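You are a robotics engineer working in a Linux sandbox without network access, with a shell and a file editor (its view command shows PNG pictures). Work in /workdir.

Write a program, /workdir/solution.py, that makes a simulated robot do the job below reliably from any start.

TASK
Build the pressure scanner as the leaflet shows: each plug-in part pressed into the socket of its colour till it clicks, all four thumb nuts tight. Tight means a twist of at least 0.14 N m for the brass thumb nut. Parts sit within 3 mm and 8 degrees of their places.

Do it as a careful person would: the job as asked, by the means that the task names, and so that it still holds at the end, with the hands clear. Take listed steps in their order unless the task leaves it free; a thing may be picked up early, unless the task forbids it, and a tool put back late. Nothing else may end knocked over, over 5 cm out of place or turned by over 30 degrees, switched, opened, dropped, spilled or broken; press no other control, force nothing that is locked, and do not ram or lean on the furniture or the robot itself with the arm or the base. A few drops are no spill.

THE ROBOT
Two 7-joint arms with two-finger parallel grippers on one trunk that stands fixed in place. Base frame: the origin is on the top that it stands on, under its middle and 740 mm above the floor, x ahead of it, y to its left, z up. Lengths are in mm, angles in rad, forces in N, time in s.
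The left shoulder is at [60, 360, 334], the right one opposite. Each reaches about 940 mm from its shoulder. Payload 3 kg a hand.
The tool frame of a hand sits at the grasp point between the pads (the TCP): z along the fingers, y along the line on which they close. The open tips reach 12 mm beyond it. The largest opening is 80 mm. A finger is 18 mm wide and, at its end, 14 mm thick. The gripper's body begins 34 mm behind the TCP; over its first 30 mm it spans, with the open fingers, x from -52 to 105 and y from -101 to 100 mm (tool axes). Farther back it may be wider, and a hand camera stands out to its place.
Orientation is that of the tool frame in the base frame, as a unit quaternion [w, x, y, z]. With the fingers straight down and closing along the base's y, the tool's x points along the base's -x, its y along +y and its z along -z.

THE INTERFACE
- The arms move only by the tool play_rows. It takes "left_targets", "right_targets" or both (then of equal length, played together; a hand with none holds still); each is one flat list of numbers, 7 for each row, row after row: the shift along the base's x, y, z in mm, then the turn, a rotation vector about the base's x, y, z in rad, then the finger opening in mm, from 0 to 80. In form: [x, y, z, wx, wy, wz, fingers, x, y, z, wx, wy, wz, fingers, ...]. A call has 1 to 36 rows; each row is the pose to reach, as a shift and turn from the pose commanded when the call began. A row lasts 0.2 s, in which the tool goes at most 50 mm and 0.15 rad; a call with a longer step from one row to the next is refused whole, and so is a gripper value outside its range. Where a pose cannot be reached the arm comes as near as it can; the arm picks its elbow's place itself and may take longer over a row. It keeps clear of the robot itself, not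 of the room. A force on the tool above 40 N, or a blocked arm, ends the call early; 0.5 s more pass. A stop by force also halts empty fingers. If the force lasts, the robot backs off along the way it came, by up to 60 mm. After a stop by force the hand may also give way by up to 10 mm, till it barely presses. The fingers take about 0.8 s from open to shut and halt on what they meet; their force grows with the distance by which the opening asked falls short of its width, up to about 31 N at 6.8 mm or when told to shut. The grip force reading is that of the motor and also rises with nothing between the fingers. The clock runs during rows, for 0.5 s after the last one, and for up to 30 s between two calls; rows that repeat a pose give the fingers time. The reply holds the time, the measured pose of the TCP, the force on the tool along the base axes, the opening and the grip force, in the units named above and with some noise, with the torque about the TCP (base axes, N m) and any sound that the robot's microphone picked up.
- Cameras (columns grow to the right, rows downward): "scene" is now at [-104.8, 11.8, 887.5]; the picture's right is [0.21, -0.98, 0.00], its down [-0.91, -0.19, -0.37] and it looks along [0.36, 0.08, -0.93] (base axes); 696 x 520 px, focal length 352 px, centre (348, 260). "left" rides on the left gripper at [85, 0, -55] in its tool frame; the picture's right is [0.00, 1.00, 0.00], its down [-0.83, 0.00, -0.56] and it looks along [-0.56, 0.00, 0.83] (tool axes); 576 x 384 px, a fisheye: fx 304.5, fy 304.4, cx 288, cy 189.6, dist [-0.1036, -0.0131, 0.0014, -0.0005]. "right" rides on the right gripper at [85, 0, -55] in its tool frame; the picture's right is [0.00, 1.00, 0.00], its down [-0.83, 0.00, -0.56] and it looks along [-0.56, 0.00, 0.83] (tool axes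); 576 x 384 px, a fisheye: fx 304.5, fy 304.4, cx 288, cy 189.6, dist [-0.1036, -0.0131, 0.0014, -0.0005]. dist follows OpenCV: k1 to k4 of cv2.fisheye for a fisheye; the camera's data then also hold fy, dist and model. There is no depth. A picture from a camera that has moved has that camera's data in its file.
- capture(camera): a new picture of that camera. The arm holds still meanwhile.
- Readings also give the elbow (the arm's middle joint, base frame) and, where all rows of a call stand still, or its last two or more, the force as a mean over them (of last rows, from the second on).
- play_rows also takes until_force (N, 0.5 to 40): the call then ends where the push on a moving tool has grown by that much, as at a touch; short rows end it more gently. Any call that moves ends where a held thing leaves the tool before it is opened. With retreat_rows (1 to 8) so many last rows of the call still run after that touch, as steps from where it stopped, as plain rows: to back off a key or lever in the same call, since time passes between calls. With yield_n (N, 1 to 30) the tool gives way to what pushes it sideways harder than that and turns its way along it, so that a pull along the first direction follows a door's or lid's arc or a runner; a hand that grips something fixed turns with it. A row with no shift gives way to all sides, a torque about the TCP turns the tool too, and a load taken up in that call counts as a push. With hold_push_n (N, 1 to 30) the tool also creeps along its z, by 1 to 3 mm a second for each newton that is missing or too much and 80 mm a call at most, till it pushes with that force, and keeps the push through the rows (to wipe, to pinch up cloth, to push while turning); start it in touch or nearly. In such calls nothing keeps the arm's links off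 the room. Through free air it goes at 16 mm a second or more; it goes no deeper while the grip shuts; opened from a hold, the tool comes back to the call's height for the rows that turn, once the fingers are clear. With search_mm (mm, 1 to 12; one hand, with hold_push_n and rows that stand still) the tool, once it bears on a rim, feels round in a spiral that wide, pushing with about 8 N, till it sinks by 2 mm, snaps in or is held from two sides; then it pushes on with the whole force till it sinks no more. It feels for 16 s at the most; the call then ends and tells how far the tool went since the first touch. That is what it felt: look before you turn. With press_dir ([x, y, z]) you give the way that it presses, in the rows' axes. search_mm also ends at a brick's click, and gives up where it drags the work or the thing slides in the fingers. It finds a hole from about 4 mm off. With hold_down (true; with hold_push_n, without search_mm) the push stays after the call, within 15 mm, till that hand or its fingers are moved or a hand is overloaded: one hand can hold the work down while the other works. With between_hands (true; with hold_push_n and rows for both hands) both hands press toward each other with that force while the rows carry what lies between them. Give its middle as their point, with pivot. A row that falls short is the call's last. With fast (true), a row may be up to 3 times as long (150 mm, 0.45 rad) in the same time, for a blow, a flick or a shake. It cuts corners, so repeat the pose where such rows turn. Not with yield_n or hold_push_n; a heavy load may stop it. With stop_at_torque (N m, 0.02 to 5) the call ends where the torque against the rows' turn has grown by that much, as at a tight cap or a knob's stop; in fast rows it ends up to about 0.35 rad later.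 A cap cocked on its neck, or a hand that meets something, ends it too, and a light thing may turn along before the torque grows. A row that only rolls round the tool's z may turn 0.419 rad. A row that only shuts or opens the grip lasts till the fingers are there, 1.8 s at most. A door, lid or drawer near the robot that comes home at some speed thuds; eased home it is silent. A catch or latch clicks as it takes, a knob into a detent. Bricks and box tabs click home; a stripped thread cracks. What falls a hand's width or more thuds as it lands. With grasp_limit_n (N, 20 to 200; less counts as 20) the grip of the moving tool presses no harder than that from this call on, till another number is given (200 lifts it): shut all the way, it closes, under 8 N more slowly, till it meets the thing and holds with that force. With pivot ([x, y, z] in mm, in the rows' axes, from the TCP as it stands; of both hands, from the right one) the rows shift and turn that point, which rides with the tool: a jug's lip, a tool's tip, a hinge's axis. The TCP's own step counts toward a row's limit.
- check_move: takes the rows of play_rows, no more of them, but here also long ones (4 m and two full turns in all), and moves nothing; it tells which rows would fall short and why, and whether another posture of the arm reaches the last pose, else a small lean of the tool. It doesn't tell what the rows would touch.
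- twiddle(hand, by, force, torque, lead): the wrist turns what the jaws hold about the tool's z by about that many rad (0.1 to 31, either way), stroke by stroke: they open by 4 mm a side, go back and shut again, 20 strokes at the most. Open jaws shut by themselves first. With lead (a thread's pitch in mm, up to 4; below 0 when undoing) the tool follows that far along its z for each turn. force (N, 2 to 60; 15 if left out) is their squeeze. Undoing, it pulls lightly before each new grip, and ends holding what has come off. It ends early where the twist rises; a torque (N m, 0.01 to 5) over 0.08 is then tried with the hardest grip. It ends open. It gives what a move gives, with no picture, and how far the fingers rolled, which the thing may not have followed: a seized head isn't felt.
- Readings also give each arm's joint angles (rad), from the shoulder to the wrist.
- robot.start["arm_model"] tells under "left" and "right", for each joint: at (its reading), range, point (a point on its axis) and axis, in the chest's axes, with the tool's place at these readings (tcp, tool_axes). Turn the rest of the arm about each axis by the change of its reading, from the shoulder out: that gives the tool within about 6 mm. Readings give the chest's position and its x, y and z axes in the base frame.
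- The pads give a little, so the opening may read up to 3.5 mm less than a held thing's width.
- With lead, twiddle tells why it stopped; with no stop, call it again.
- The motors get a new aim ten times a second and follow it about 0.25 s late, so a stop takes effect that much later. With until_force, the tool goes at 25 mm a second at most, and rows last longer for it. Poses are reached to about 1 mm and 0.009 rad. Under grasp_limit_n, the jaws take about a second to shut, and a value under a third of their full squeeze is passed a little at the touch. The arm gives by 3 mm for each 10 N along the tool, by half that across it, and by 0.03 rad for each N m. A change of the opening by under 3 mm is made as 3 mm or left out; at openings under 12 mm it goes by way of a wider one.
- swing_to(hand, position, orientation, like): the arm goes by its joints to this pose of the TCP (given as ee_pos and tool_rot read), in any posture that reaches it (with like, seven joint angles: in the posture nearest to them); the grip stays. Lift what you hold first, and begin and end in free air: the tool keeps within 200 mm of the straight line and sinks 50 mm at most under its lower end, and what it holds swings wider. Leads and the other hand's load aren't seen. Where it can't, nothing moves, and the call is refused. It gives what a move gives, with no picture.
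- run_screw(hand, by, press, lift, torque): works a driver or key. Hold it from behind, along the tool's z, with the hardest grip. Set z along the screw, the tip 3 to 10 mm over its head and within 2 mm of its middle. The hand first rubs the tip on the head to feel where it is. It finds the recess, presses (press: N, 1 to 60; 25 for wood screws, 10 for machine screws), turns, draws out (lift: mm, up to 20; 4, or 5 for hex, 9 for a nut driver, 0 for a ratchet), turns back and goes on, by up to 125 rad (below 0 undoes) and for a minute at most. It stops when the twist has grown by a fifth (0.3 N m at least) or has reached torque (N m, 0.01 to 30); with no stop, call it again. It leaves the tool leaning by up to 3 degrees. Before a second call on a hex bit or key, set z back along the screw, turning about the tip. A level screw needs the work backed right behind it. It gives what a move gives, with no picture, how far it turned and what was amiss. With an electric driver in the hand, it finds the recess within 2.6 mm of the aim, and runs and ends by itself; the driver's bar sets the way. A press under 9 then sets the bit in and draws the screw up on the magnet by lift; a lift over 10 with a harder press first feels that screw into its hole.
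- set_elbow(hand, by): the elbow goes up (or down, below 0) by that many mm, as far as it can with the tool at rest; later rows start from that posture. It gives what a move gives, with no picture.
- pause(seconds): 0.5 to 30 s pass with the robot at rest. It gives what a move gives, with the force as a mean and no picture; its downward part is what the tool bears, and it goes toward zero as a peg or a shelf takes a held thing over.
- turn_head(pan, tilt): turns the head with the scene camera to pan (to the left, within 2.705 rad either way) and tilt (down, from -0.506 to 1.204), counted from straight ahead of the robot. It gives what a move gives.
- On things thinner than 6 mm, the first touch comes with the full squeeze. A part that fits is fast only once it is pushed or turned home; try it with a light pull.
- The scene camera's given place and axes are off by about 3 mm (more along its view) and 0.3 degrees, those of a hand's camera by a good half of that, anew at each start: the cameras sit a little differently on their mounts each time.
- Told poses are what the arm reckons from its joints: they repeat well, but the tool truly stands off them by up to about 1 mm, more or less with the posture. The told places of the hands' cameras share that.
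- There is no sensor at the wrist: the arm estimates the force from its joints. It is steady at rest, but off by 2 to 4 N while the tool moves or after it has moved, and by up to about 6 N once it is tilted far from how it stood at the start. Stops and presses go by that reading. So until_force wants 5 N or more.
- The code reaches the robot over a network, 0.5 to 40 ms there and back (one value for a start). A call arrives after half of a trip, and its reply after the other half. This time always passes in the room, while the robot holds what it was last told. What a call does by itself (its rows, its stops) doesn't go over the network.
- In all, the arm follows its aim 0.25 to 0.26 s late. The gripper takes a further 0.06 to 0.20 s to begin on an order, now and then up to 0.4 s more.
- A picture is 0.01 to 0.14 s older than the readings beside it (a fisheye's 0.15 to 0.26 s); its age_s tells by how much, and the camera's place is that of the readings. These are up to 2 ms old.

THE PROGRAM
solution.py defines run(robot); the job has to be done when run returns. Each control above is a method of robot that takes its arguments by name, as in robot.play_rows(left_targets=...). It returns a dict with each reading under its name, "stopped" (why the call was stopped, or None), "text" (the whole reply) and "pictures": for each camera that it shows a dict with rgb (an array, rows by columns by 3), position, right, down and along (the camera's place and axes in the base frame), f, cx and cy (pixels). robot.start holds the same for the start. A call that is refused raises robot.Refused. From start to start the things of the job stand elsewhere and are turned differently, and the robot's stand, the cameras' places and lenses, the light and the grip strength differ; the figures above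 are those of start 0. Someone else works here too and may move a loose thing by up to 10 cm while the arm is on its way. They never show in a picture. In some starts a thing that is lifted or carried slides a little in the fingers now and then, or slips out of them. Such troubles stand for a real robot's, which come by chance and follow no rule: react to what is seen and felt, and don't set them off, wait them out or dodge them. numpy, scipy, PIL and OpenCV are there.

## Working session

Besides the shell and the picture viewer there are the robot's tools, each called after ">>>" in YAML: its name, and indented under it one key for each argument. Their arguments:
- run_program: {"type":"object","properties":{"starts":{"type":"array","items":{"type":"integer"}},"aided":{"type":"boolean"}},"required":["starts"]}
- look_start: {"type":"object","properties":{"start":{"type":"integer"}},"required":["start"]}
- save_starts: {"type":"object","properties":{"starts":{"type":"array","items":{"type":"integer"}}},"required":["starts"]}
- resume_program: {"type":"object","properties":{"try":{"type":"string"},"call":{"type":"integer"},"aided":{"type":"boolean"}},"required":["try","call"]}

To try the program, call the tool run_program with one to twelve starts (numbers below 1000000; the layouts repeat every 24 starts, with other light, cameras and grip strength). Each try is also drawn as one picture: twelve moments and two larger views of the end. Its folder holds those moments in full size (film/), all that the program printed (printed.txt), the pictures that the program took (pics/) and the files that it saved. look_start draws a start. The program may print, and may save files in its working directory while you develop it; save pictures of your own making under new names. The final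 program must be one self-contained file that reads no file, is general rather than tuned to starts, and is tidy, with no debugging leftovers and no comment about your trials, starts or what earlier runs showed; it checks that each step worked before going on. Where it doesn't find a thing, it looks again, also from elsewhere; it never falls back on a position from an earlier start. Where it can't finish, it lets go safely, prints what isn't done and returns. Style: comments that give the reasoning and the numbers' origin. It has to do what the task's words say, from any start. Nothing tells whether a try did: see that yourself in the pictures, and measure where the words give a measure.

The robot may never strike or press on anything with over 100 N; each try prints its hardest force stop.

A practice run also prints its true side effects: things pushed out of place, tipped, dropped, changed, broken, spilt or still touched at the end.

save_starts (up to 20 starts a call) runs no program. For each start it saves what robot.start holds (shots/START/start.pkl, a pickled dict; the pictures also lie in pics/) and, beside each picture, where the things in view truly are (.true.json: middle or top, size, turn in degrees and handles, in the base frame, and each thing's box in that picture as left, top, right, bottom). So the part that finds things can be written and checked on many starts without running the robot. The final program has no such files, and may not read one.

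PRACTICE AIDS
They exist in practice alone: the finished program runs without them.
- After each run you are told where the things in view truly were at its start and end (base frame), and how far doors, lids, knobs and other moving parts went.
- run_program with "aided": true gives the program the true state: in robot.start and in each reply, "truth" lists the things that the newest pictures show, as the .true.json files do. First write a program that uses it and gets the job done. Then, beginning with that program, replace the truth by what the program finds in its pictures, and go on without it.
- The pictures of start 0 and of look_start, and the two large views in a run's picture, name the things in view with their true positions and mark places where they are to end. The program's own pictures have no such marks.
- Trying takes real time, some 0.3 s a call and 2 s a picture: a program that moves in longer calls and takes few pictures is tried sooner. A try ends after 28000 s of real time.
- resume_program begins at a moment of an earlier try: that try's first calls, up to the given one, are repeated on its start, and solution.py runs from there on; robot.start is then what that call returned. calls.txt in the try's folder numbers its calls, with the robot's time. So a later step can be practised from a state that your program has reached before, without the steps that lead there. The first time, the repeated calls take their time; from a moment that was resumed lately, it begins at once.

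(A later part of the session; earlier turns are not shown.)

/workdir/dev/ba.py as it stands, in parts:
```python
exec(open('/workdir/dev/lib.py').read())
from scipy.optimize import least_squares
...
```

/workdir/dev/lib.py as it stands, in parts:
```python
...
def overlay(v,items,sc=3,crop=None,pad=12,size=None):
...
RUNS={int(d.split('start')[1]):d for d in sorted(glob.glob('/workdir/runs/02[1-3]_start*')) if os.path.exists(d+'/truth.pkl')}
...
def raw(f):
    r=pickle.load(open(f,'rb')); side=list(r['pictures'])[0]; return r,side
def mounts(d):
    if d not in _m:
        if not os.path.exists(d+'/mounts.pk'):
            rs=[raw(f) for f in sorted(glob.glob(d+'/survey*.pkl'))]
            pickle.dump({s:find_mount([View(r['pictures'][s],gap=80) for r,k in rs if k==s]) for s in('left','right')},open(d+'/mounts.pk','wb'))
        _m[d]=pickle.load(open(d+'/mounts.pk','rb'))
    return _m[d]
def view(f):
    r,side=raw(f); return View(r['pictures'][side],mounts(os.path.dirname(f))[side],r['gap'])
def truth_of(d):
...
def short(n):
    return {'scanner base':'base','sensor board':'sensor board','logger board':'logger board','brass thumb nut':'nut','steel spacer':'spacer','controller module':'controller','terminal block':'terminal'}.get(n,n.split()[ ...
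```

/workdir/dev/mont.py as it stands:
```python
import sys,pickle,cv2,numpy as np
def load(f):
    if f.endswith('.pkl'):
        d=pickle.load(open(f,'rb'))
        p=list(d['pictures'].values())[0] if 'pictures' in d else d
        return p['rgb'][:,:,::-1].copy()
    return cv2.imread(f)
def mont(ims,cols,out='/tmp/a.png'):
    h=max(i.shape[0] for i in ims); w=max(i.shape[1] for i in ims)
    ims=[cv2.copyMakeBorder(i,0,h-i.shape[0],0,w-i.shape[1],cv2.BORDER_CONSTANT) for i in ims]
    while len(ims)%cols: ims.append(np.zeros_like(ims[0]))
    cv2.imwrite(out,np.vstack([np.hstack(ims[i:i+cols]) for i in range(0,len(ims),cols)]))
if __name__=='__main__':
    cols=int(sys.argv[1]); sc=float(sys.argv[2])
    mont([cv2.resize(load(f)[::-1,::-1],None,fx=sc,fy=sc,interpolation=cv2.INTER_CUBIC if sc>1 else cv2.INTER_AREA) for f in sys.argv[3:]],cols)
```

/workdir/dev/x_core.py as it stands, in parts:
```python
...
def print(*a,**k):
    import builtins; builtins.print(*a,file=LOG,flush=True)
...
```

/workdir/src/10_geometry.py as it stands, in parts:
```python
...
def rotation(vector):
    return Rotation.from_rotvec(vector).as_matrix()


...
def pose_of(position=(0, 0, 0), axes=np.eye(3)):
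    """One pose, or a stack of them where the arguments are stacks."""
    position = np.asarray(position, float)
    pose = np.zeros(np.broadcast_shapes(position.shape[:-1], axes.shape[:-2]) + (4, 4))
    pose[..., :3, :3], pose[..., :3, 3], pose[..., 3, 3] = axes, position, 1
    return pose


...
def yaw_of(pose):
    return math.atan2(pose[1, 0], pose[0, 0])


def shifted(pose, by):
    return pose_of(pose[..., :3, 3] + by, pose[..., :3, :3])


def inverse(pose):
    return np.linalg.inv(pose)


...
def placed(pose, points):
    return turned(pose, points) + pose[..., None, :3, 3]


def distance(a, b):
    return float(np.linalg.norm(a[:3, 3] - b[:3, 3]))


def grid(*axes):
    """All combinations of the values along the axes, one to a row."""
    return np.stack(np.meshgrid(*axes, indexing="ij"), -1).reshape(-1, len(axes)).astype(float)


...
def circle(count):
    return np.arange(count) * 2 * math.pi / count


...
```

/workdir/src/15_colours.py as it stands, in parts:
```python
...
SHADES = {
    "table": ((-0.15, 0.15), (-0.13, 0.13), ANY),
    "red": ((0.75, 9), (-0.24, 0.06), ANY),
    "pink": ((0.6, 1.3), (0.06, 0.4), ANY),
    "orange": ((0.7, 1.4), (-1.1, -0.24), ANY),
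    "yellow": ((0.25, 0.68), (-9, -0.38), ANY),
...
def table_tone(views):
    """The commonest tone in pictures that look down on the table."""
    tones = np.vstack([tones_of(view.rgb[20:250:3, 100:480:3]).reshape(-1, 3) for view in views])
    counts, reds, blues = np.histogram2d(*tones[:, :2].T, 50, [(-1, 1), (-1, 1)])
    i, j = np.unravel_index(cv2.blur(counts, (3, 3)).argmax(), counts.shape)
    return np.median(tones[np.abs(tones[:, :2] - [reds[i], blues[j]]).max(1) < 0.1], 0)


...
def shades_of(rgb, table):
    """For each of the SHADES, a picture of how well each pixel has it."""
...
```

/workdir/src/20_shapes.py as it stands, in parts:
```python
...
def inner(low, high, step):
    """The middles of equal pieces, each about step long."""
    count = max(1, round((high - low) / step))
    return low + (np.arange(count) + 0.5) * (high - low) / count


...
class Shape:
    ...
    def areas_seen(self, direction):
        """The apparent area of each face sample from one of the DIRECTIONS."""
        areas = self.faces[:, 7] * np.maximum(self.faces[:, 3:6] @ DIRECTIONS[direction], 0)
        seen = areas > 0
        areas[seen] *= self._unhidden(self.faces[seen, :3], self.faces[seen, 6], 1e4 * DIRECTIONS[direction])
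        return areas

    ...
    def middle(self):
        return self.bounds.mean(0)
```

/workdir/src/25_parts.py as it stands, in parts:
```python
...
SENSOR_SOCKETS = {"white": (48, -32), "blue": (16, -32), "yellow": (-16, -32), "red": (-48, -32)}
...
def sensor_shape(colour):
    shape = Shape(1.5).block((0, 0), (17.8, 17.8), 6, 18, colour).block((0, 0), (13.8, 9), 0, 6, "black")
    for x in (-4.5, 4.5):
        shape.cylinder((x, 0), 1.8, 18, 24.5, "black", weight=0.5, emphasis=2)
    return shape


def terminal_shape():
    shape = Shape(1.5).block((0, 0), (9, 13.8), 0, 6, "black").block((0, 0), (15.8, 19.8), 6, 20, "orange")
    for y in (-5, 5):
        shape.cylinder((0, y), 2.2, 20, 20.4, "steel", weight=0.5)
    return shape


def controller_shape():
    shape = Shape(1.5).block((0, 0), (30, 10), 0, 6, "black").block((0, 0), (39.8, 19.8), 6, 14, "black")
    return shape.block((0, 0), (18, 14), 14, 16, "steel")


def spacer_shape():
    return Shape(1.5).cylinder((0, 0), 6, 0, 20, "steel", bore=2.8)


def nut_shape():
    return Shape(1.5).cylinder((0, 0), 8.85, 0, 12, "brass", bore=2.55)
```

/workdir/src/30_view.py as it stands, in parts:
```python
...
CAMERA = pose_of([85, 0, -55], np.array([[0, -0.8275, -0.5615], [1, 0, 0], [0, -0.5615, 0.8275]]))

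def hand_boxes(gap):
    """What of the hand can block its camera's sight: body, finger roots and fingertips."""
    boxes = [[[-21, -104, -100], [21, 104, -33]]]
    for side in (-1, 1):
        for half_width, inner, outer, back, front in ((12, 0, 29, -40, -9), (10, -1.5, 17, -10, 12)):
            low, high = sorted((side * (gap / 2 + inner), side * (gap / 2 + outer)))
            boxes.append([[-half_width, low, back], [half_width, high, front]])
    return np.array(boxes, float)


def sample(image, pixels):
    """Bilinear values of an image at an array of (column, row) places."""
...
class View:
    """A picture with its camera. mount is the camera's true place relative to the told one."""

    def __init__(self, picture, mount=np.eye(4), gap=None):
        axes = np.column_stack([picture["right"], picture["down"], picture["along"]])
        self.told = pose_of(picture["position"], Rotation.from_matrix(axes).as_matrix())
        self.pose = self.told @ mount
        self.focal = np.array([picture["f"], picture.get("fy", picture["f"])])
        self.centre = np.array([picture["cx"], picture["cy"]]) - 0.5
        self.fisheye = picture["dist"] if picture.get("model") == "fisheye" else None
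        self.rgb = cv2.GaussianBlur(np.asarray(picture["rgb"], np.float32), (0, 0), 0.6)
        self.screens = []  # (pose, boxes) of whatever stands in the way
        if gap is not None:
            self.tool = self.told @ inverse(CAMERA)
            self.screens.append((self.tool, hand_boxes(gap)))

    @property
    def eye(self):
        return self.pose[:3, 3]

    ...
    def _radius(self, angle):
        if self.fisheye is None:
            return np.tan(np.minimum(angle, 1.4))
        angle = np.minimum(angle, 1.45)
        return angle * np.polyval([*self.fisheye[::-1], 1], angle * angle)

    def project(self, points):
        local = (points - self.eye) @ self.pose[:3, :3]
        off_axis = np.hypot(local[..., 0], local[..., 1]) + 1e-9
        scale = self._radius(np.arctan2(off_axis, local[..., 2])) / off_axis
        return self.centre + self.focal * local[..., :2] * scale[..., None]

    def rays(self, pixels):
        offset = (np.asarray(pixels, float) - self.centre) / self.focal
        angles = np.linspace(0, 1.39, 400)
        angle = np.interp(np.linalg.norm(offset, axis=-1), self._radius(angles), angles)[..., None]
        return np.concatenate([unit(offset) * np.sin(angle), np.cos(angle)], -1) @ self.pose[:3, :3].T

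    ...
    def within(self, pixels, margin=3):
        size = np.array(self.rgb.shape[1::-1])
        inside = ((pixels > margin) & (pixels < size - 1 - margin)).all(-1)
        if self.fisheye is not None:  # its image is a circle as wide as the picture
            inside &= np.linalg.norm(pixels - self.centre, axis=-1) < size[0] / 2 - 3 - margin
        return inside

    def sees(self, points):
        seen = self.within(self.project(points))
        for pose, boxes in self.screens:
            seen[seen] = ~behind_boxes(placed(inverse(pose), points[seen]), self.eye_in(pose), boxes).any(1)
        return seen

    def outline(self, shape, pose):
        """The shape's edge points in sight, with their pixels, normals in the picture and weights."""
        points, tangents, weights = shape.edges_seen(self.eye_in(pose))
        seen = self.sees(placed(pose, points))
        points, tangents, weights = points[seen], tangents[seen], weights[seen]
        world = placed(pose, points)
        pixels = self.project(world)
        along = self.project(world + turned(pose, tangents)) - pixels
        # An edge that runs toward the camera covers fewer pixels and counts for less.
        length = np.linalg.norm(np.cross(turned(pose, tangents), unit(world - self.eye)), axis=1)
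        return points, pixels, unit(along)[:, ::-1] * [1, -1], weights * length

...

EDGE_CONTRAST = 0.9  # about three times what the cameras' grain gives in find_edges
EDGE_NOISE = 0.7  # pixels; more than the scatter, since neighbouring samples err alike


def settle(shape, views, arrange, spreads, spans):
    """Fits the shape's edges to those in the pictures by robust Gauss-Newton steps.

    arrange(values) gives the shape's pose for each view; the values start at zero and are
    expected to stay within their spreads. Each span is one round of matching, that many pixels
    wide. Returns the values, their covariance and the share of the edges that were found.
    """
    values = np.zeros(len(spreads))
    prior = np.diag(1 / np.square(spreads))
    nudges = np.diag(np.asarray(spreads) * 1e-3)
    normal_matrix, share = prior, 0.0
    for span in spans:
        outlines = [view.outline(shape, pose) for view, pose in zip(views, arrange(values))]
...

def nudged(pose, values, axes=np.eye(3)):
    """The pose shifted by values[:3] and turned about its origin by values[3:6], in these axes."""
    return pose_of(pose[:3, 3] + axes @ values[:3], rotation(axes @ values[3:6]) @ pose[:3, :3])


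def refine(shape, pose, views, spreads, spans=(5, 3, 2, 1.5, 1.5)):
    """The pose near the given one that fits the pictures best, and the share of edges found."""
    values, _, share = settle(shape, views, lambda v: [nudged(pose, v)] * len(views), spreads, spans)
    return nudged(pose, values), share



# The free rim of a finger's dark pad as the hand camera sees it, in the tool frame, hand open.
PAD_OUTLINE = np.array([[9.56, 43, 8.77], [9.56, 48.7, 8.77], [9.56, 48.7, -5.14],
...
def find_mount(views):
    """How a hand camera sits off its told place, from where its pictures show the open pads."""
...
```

View /tmp/a.png

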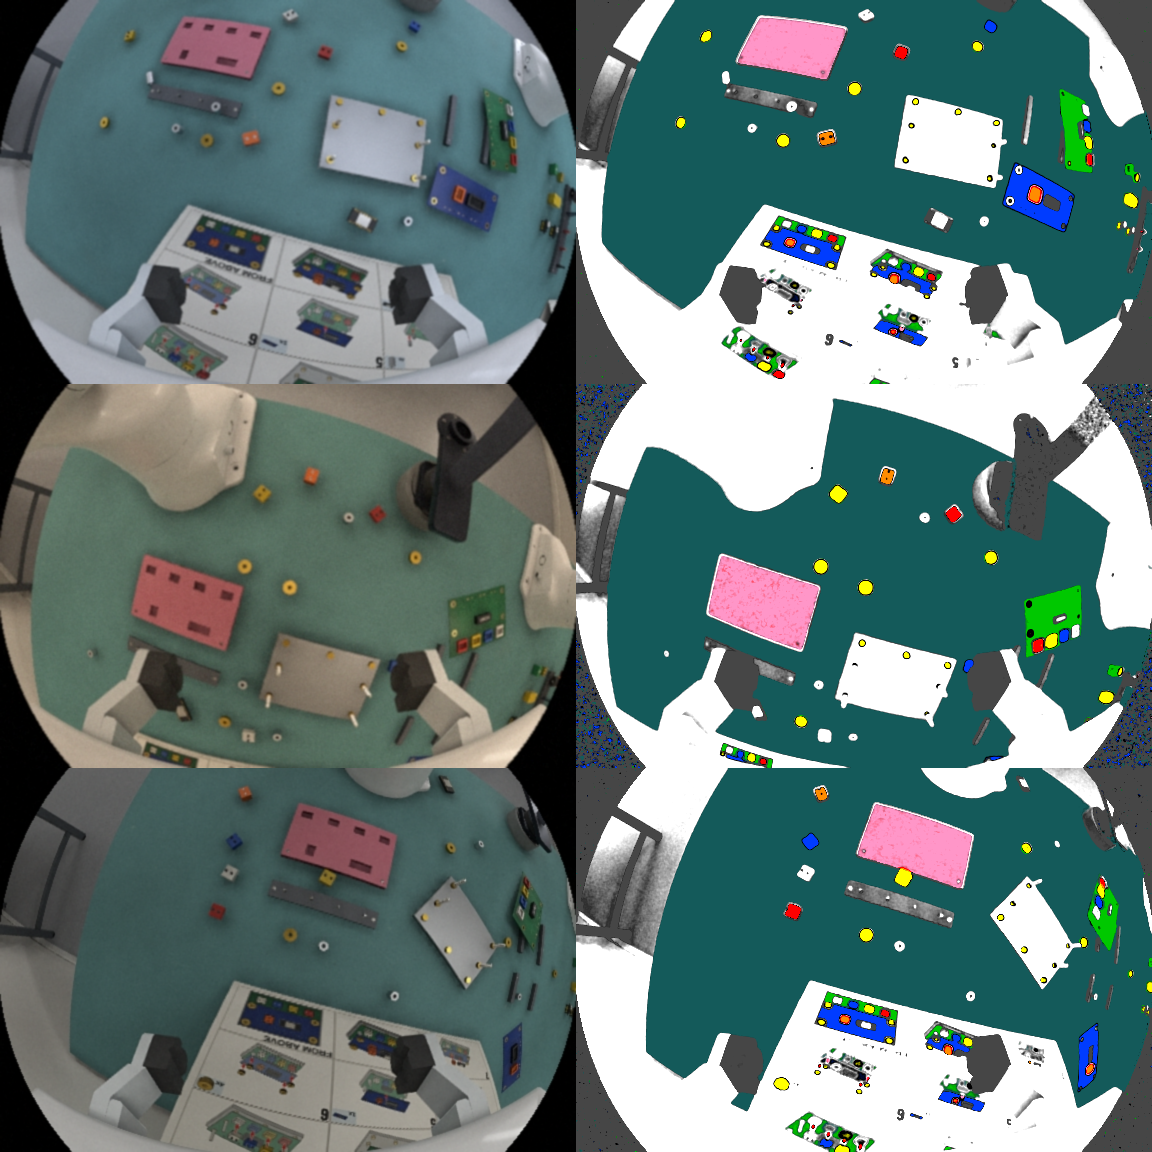

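```bash
cd /workdir && python3 - <<'E'
s=open('src/15_colours.py').read().replace('(-0.24, 0.06)','(-0.24, 0.04)').replace('(0.06, 0.4)','(0.04, 0.4)'); open('src/15_colours.py','w').write(s)
s=open('src/30_view.py').read()
s=s.replace('''    """A picture with its camera. mount is the camera's true place relative to the told one."""

    def __init__(self, picture, mount=np.eye(4), gap=None):''','''    """A hand camera's picture. mount is the camera's true place relative to the told one."""

    def __init__(self, picture, gap, mount=np.eye(4), table=None):''')
s=s.replace('''        self.pose = self.told @ mount
        self.focal = np.array([picture["f"], picture.get("fy", picture["f"])])
''','''        self.pose, self.table = self.told @ mount, table
        self.focal = np.array([picture["f"], picture["fy"]])
''')
s=s.replace('''picture["dist"] if picture.get("model") == "fisheye" else None''','picture["dist"]')
s=s.replace('''        self.screens = []  # (pose, boxes) of whatever stands in the way
        if gap is not None:
            self.tool = self.told @ inverse(CAMERA)
            self.screens.append((self.tool, hand_boxes(gap)))
''','''        self.tool = self.told @ inverse(CAMERA)
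        self.screens = [(self.tool, hand_boxes(gap))]  # (pose, boxes) of what stands in the way
''')
s=s.replace('''        if self.fisheye is None:
            return np.tan(np.minimum(angle, 1.4))
''','')
s=s.replace('''        if self.fisheye is not None:  # its image is a circle as wide as the picture
            inside &= np.linalg.norm(pixels - self.centre, axis=-1) < size[0] / 2 - 3 - margin
        return inside
''','''        # The fisheye's image is a circle as wide as the picture.
        return inside & (np.linalg.norm(pixels - self.centre, axis=-1) < size[0] / 2 - 3 - margin)
''')
s=s.replace('''    def outline(self, shape, pose):''','''    @functools.cached_property
    def open(self):
        """A mask of the pixels that show the scene, and not the hand or the lens's rim."""
        rows, columns = self.rgb.shape[:2]
        pixels = grid(inner(0, rows, 3), inner(0, columns, 3))[:, ::-1] - 0.5
        seen = self.sees(self.eye + 300 * self.rays(pixels)).reshape(round(rows / 3), -1)
        return cv2.resize(seen.astype(np.float32), (columns, rows))

    @functools.cached_property
    def shades(self):
        return shades_of(self.rgb, self.table)

    @functools.cached_property
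    def votes(self):
        """The pictures of all SHADES, one under the other: 1 for, -1 against, 0 where hidden."""
        return np.vstack([(2 * shade - 1) * self.open for shade in self.shades.values()])

    def outline(self, shape, pose):''')
a=s.index('EDGE_CONTRAST = '); b=s.index("# The free rim")
fit=s[a:b]; s=s[:a]+s[b:]
s=s.replace('\n\ndef hand_boxes',"EDGE_CONTRAST = 0.9  # about three times what the cameras' grain gives in find_edges\n\n\ndef hand_boxes")
open('src/30_view.py','w').write(s)
fit=fit[fit.index('EDGE_NOISE'):fit.index('def nudged')]
open('src/35_match.py','w').write('''

# ------------------------------------------------------------------------------------- matching

'''+fit.replace('''err alike
''','''err alike
VIEW_SLACK = 0.6  # the arm reckons its place differently by about this much in another posture
RANDOM = np.random.default_rng(0)
''').replace("    arrange(values)\n    return","    return")+'''def refine(shape, pose, views, spreads, spans=(3, 2, 1.5, 1.5), axes=np.eye(3)):
    """The nearby pose whose edges fit best, as seen in the last view, and the share of them found."""
    def arrange(values):
        fitted = nudged(pose, values[:6], shape.middle, axes)
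        return [shifted(fitted, slack) for slack in values[6:].reshape(-1, 3)] + [fitted]

    values, _, share = settle(shape, views, arrange, [*spreads] + [VIEW_SLACK] * 3 * (len(views) - 1), spans)
    return arrange(values)[-1], share


def agreement(shape, poses, views):
    """For each pose: the area in sight that has the right shade less the rest, and all of it."""
    points = placed(poses, shape.faces[:, :3])
    upward = poses[:, 2, :3] @ shape.faces[:, 3:6].T > 0.55
    shades = np.where(upward, shape.faces[:, 8], shape.faces[:, 9])
    telling = shades != list(SHADES).index("mirror")
    score = total = 0
    for view in views:
        sight = np.einsum("nij,ni->nj", poses[:, :3, :3], view.eye - poses[:, :3, 3]) - shape.middle
        areas = np.array([shape.areas_seen(k) for k in (sight @ DIRECTIONS.T).argmax(1)]) * telling
        seen = areas > 0
        pixels = np.clip(view.project(points[seen]), 0, np.array(view.open.shape[::-1]) - 1)
        owner = np.nonzero(seen)[0]
        total = total + np.bincount(owner, areas[seen] * sample(view.open, pixels), len(poses))
        pixels[:, 1] += len(view.open) * shades[seen]
        score = score + np.bincount(owner, areas[seen] * sample(view.votes, pixels), len(poses))
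    return score, total


def climb(shape, poses, views, spreads, axes=np.eye(3)):
    """Improves each pose's agreement by random steps, which shrink as the worse poses drop out."""
    for count, scale in ((60, 1), (30, 1), (20, 0.7), (12, 0.5), (10, 0.4), (8, 0.3), (6, 0.2)):
        steps = RANDOM.normal(size=(len(poses), np.clip(400 // len(poses), 4, 80), 6)) * spreads * scale
        steps[:, 0] = 0
        tries = nudged(poses[:, None], steps, shape.middle, axes)
        scores = agreement(shape, tries.reshape(-1, 4, 4), views)[0].reshape(len(poses), -1)
        poses = tries[np.arange(len(poses)), scores.argmax(1)][np.argsort(-scores.max(1))[:count]]
    return poses


class Match:
    """A shape fitted to pictures by its edges, and how well edges and colours bear it out."""

    def __init__(self, shape, guess, views, spreads, **options):
        self.pose, self.edges = refine(shape, guess, views, spreads, **options)
        score, total = agreement(shape, self.pose[None], views)
        self.colours = float(score[0] / max(total[0], 20))
        self.area = float(score[0]) / len(views)
        self.quality = self.edges * max(self.colours, 0)
''')
s=open('src/10_geometry.py').read()
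s=s.replace('''    return Rotation.from_rotvec(vector).as_matrix()
''','''    return Rotation.from_rotvec(np.reshape(vector, (-1, 3))).as_matrix().reshape(np.shape(vector) + (3,))
''')
s=s.replace('''def distance(a, b):''','''def nudged(pose, values, pivot=np.zeros(3), axes=np.eye(3)):
    """The pose shifted by values[:3] and turned by values[3:] about a point of its own."""
    centred = pose @ pose_of(pivot)
    shift, turn = values[..., :3] @ axes.T, values[..., 3:] @ axes.T
    return pose_of(centred[..., :3, 3] + shift, rotation(turn) @ centred[..., :3, :3]) @ pose_of(-pivot)


def distance(a, b):''')
open('src/10_geometry.py','w').write(s)
s=open('dev/lib.py').read()
s=s.replace("pickle.dump({s:find_mount([View(r['pictures'][s],gap=80) for r,k in rs if k==s]) for s in('left','right')}","vs={s:[View(r['pictures'][s],80) for r,k in rs if k==s] for s in('left','right')}\n            pickle.dump({s:(find_mount(v),table_tone(v)) for s,v in vs.items()}")
s=s.replace("View(r['pictures'][side],mounts(os.path.dirname(f))[side],r['gap'])","View(r['pictures'][side],r['gap'],*mounts(os.path.dirname(f))[side])")
open('dev/lib.py','w').write(s)
E
rm runs/*/mounts.pk
cat > /tmp/t.py <<'E'
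exec(open('/workdir/dev/lib.py').read())
SH={'nut':nut_shape(),'spacer':spacer_shape(),'controller':controller_shape(),'terminal':terminal_shape(),**{c:sensor_shape(c) for c in SENSOR_SOCKETS}}
print({k:(len(s.faces),len(s.edges)) for k,s in SH.items()})
LIES=rotation(np.array([0*X,X,Y,2*X,X/2,Y/2])*math.pi/2)
def locate(shape,views,spot):
    axes=(rotation(np.multiply.outer(circle(24),Z))[:,None]@LIES).reshape(-1,3,3)
    poses=pose_of(spot-axes@shape.middle,axes)
    poses=shifted(poses,-placed(poses,shape.points)[...,2].min(1)[:,None]*Z)
    ps=climb(shape,poses,views,[2,2,2,.1,.1,.1])
    ms=[Match(shape,p,views,[2,2,2,.15,.15,.15]) for p in ps]
    return sorted(ms,key=lambda m:-m.quality)
def job(a):
    s,f=a; vs=[view(g) for g in sorted(glob.glob(f[:-5]+'?.pkl'))]; c=vs[0].eye+190*vs[0].pose[:3,2]
    t=min(raw(f)[0]['truth'],key=lambda t:np.linalg.norm(t['centre']-c)); n=short(t['name']); t0=time.time()
    ms=locate(SH[n],vs,t['centre']+np.random.normal(size=3)*2); m=ms[0]; W=placed(m.pose,SH[n].points)
    tilt=np.degrees(np.arccos(m.pose[2,2])); dy=(np.degrees(yaw_of(m.pose))-t['yaw']+90)%180-90
    print(f"{s:2d} {n:10s} {len(vs)} e{m.edges:.2f} c{m.colours:.2f} d",placed(m.pose,SH[n].middle[None])[0]-t['centre'],f"tilt {tilt:.0f}/{t['tilt']} dyaw {dy if n not in('nut','spacer') else 0:.0f} low {W[:,2].min():.1f}",f"{time.time()-t0:.1f}s",flush=True)
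    return [overlay(v,[(SH[n],m.pose)],crop=True,size=120,pad=6) for v in vs]
import multiprocessing as mp
J=[(s,f) for s,d in RUNS.items() for f in sorted(glob.glob(d+'/*_a.pkl')) if os.path.basename(f)[:4] not in('scan','sens','logg')]
J.sort(key=lambda a:os.path.basename(a[1])[:3])
with mp.Pool(2) as p: mont(sum(p.map(job,J,1),[]),12)
E
OMP_NUM_THREADS=1 OPENBLAS_NUM_THREADS=1 python3 /tmp/t.py
```

```text
{'nut': (504, 112), 'spacer': (415, 100), 'controller': (842, 346), 'terminal': (476, 248), 'white': (492, 252), 'blue': (492, 252), 'yellow': (492, 252), 'red': (492, 252)}
11 blue       1 e0.81 c0.65 d [ 2.09  0.37 -4.57] tilt 87/90 dyaw -0 low -5.3 0.3s
 0 blue       2 e0.40 c0.58 d [-0.07 -1.33  4.74] tilt 4/0 dyaw -0 low 4.0 0.7s
 1 blue       2 e0.55 c0.72 d [ 0.82 -0.52 -1.4 ] tilt 3/0 dyaw 0 low -2.0 0.6s
10 blue       2 e0.59 c0.82 d [ 1.08 -0.64 -1.15] tilt 2/0 dyaw -0 low -1.6 0.6s
 2 blue       2 e0.55 c0.73 d [ 1.32  0.44 -0.53] tilt 3/0 dyaw 1 low -1.2 0.6s
 5 blue       2 e0.52 c0.74 d [-0.06  1.51  0.08] tilt 2/0 dyaw -0 low -0.4 0.7s
11 nut        2 e0.71 c0.79 d [ 0.55 -0.12  2.4 ] tilt 179/0 dyaw 0 low 2.3 0.6s
 0 nut        2 e0.80 c0.88 d [0.73 0.99 0.59] tilt 1/0 dyaw 0 low 0.5 0.7s
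 0 nut        2 e0.75 c0.88 d [ 0.45  1.69 -0.1 ] tilt 179/0 dyaw 0 low -0.2 0.6s
 1 nut        2 e0.76 c0.89 d [ 0.9   0.51 -1.18] tilt 1/0 dyaw 0 low -1.3 0.6s
10 nut        2 e0.83 c0.89 d [-0.17 -0.07  0.55] tilt 1/0 dyaw 0 low 0.4 0.6s
12 nut        2 e0.76 c0.89 d [ 1.42 -1.13 -0.86] tilt 1/0 dyaw 0 low -1.1 0.6s
12 nut        2 e0.78 c0.90 d [ 1.7  -0.76 -1.02] tilt 1/0 dyaw 0 low -1.1 0.6s
 2 nut        2 e0.78 c0.60 d [ 0.57 -1.63  1.77] tilt 1/0 dyaw 0 low 1.6 0.6s
 3 nut        2 e0.78 c0.86 d [-0.35  0.66  1.76] tilt 179/0 dyaw 0 low 1.7 0.6s
 3 nut        2 e0.77 c0.92 d [0.74 0.13 0.1 ] tilt 175/0 dyaw 0 low -0.7 0.6s
 3 nut        1 e0.93 c0.85 d [-0.09  0.24  1.89] tilt 5/0 dyaw 0 low 1.2 0.3s
 4 nut        2 e0.78 c0.90 d [0.43 1.27 1.31] tilt 1/0 dyaw 0 low 1.2 0.6s
 4 nut        2 e0.71 c0.87 d [1.01 1.23 1.2 ] tilt 179/0 dyaw 0 low 1.1 0.6s
 5 nut        2 e0.78 c0.89 d [0.54 1.04 0.5 ] tilt 1/0 dyaw 0 low 0.4 0.6s
 5 nut        2 e0.78 c0.90 d [0.11 0.92 0.46] tilt 180/0 dyaw 0 low 0.4 0.6s
 9 spacer     2 e0.64 c0.91 d [ 0.54 -0.62  1.28] tilt 179/0 dyaw 0 low 1.2 0.5s
 9 nut        2 e0.77 c0.83 d [ 1.38  0.42 -0.96] tilt 180/0 dyaw 0 low -1.0 0.6s
 1 controller 2 e0.63 c0.49 d [ 1.08  0.26 -0.91] tilt 0/0 dyaw 0 low -1.0 0.8s
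12 controller 2 e0.69 c0.63 d [ 0.91 -0.38  0.06] tilt 1/0 dyaw -0 low -0.1 0.8s
 3 controller 2 e0.58 c0.58 d [ 0.26 -2.29  0.15] tilt 1/0 dyaw 0 low 0.0 0.7s
 2 red        1 e0.81 c0.72 d [ 0.02 -0.46 -1.9 ] tilt 86/90 dyaw 53 low -2.5 0.4s
 7 controller 2 e0.64 c0.47 d [ 0.13 -0.73  1.21] tilt 3/0 dyaw 0 low 0.9 0.8s
 3 red        2 e0.69 c0.67 d [-1.07  0.8   1.15] tilt 1/0 dyaw -0 low 0.8 0.6s
 7 red        2 e0.64 c0.72 d [ 0.35 -0.05 -0.32] tilt 3/0 dyaw -0 low -1.0 0.7s
11 spacer     2 e0.76 c1.00 d [ 0.92  0.48 -0.8 ] tilt 1/0 dyaw 0 low -0.9 0.5s
 9 red        2 e0.68 c0.66 d [ 1.57  0.24 -2.31] tilt 1/0 dyaw -0 low -2.6 0.6s
 0 spacer     1 e0.92 c1.00 d [-3.05 -0.52  0.17] tilt 171/0 dyaw 0 low -0.6 0.2s
12 spacer     1 e0.90 c1.00 d [-0.75 -2.05  1.45] tilt 9/0 dyaw 0 low 0.7 0.2s
 1 spacer     2 e0.78 c1.00 d [ 0.86  0.04 -1.12] tilt 2/0 dyaw 0 low -1.3 0.4s
 3 spacer     2 e0.65 c0.93 d [-0.07 -2.18 -0.13] tilt 1/0 dyaw 0 low -0.2 0.4s
 4 spacer     2 e0.73 c0.98 d [-1.44  0.54 -0.95] tilt 0/0 dyaw 0 low -1.0 0.5s
 6 spacer     2 e0.71 c0.97 d [-1.31 -2.52 -2.17] tilt 92/90 dyaw 0 low -2.5 0.5s
 6 spacer     2 e0.76 c1.00 d [-1.55 -2.18 -0.84] tilt 180/0 dyaw 0 low -0.9 0.5s
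 7 spacer     2 e0.72 c0.99 d [ 1.87  0.63 -0.62] tilt 179/0 dyaw 0 low 5.3 0.5s
 7 spacer     2 e0.70 c0.94 d [ 1.27  0.71 -0.54] tilt 180/0 dyaw 0 low -0.6 0.5s
 7 spacer     2 e0.68 c0.99 d [ 0.88  0.24 -0.36] tilt 178/0 dyaw 0 low -0.5 0.5s
 8 spacer     1 e0.84 c0.98 d [ 0.38 -0.64  2.25] tilt 89/90 dyaw 0 low 2.0 0.3s
 8 spacer     2 e0.79 c1.00 d [-0.36  0.96 -0.66] tilt 179/0 dyaw 0 low -0.7 0.6s
12 terminal   1 e0.83 c0.96 d [ 1.5  -1.32 -2.04] tilt 4/0 dyaw 0 low -2.7 0.3s
10 terminal   2 e0.78 c0.77 d [ 0.1  -0.79 -0.29] tilt 2/0 dyaw -1 low -0.8 0.6s
 2 terminal   2 e0.66 c0.79 d [-0.16 -0.13 -3.03] tilt 85/90 dyaw 22 low -3.3 0.6s
 3 terminal   2 e0.71 c0.63 d [-0.3  -1.51 -0.43] tilt 1/0 dyaw 0 low -0.7 0.6s
 4 terminal   2 e0.72 c0.76 d [-0.39 -0.33  2.13] tilt 1/0 dyaw -1 low 1.8 0.6s
 5 terminal   2 e0.74 c0.88 d [0.23 0.89 0.79] tilt 1/0 dyaw 0 low 0.5 0.6s
 9 terminal   2 e0.74 c0.83 d [ 1.23  0.56 -1.21] tilt 1/0 dyaw -0 low -1.5 0.6s
11 white      2 e0.72 c0.67 d [ 1.81 -0.48 -1.69] tilt 92/90 dyaw 2 low -1.8 0.7s
10 white      2 e0.76 c0.85 d [ 0.88  0.4  -0.15] tilt 3/0 dyaw -0 low -0.7 0.6s
 0 white      2 e0.81 c0.85 d [ 1.23  1.39 -1.16] tilt 3/0 dyaw 1 low -1.8 0.8s
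 2 white      2 e0.77 c0.80 d [ 0.65 -0.32 -0.32] tilt 2/0 dyaw -0 low -0.8 0.6s
 9 white      2 e0.74 c0.82 d [0.03 0.53 0.15] tilt 1/0 dyaw 0 low -0.3 0.6s
 2 yellow     2 e0.75 c0.78 d [ 0.4   0.21 -0.5 ] tilt 1/0 dyaw -0 low -0.9 0.7s
 4 yellow     2 e0.76 c0.81 d [-0.3   0.25 -1.17] tilt 4/0 dyaw 1 low -1.9 0.7s
 5 yellow     2 e0.71 c0.69 d [-0.5   0.89  0.15] tilt 1/0 dyaw -0 low -0.2 0.6s
```

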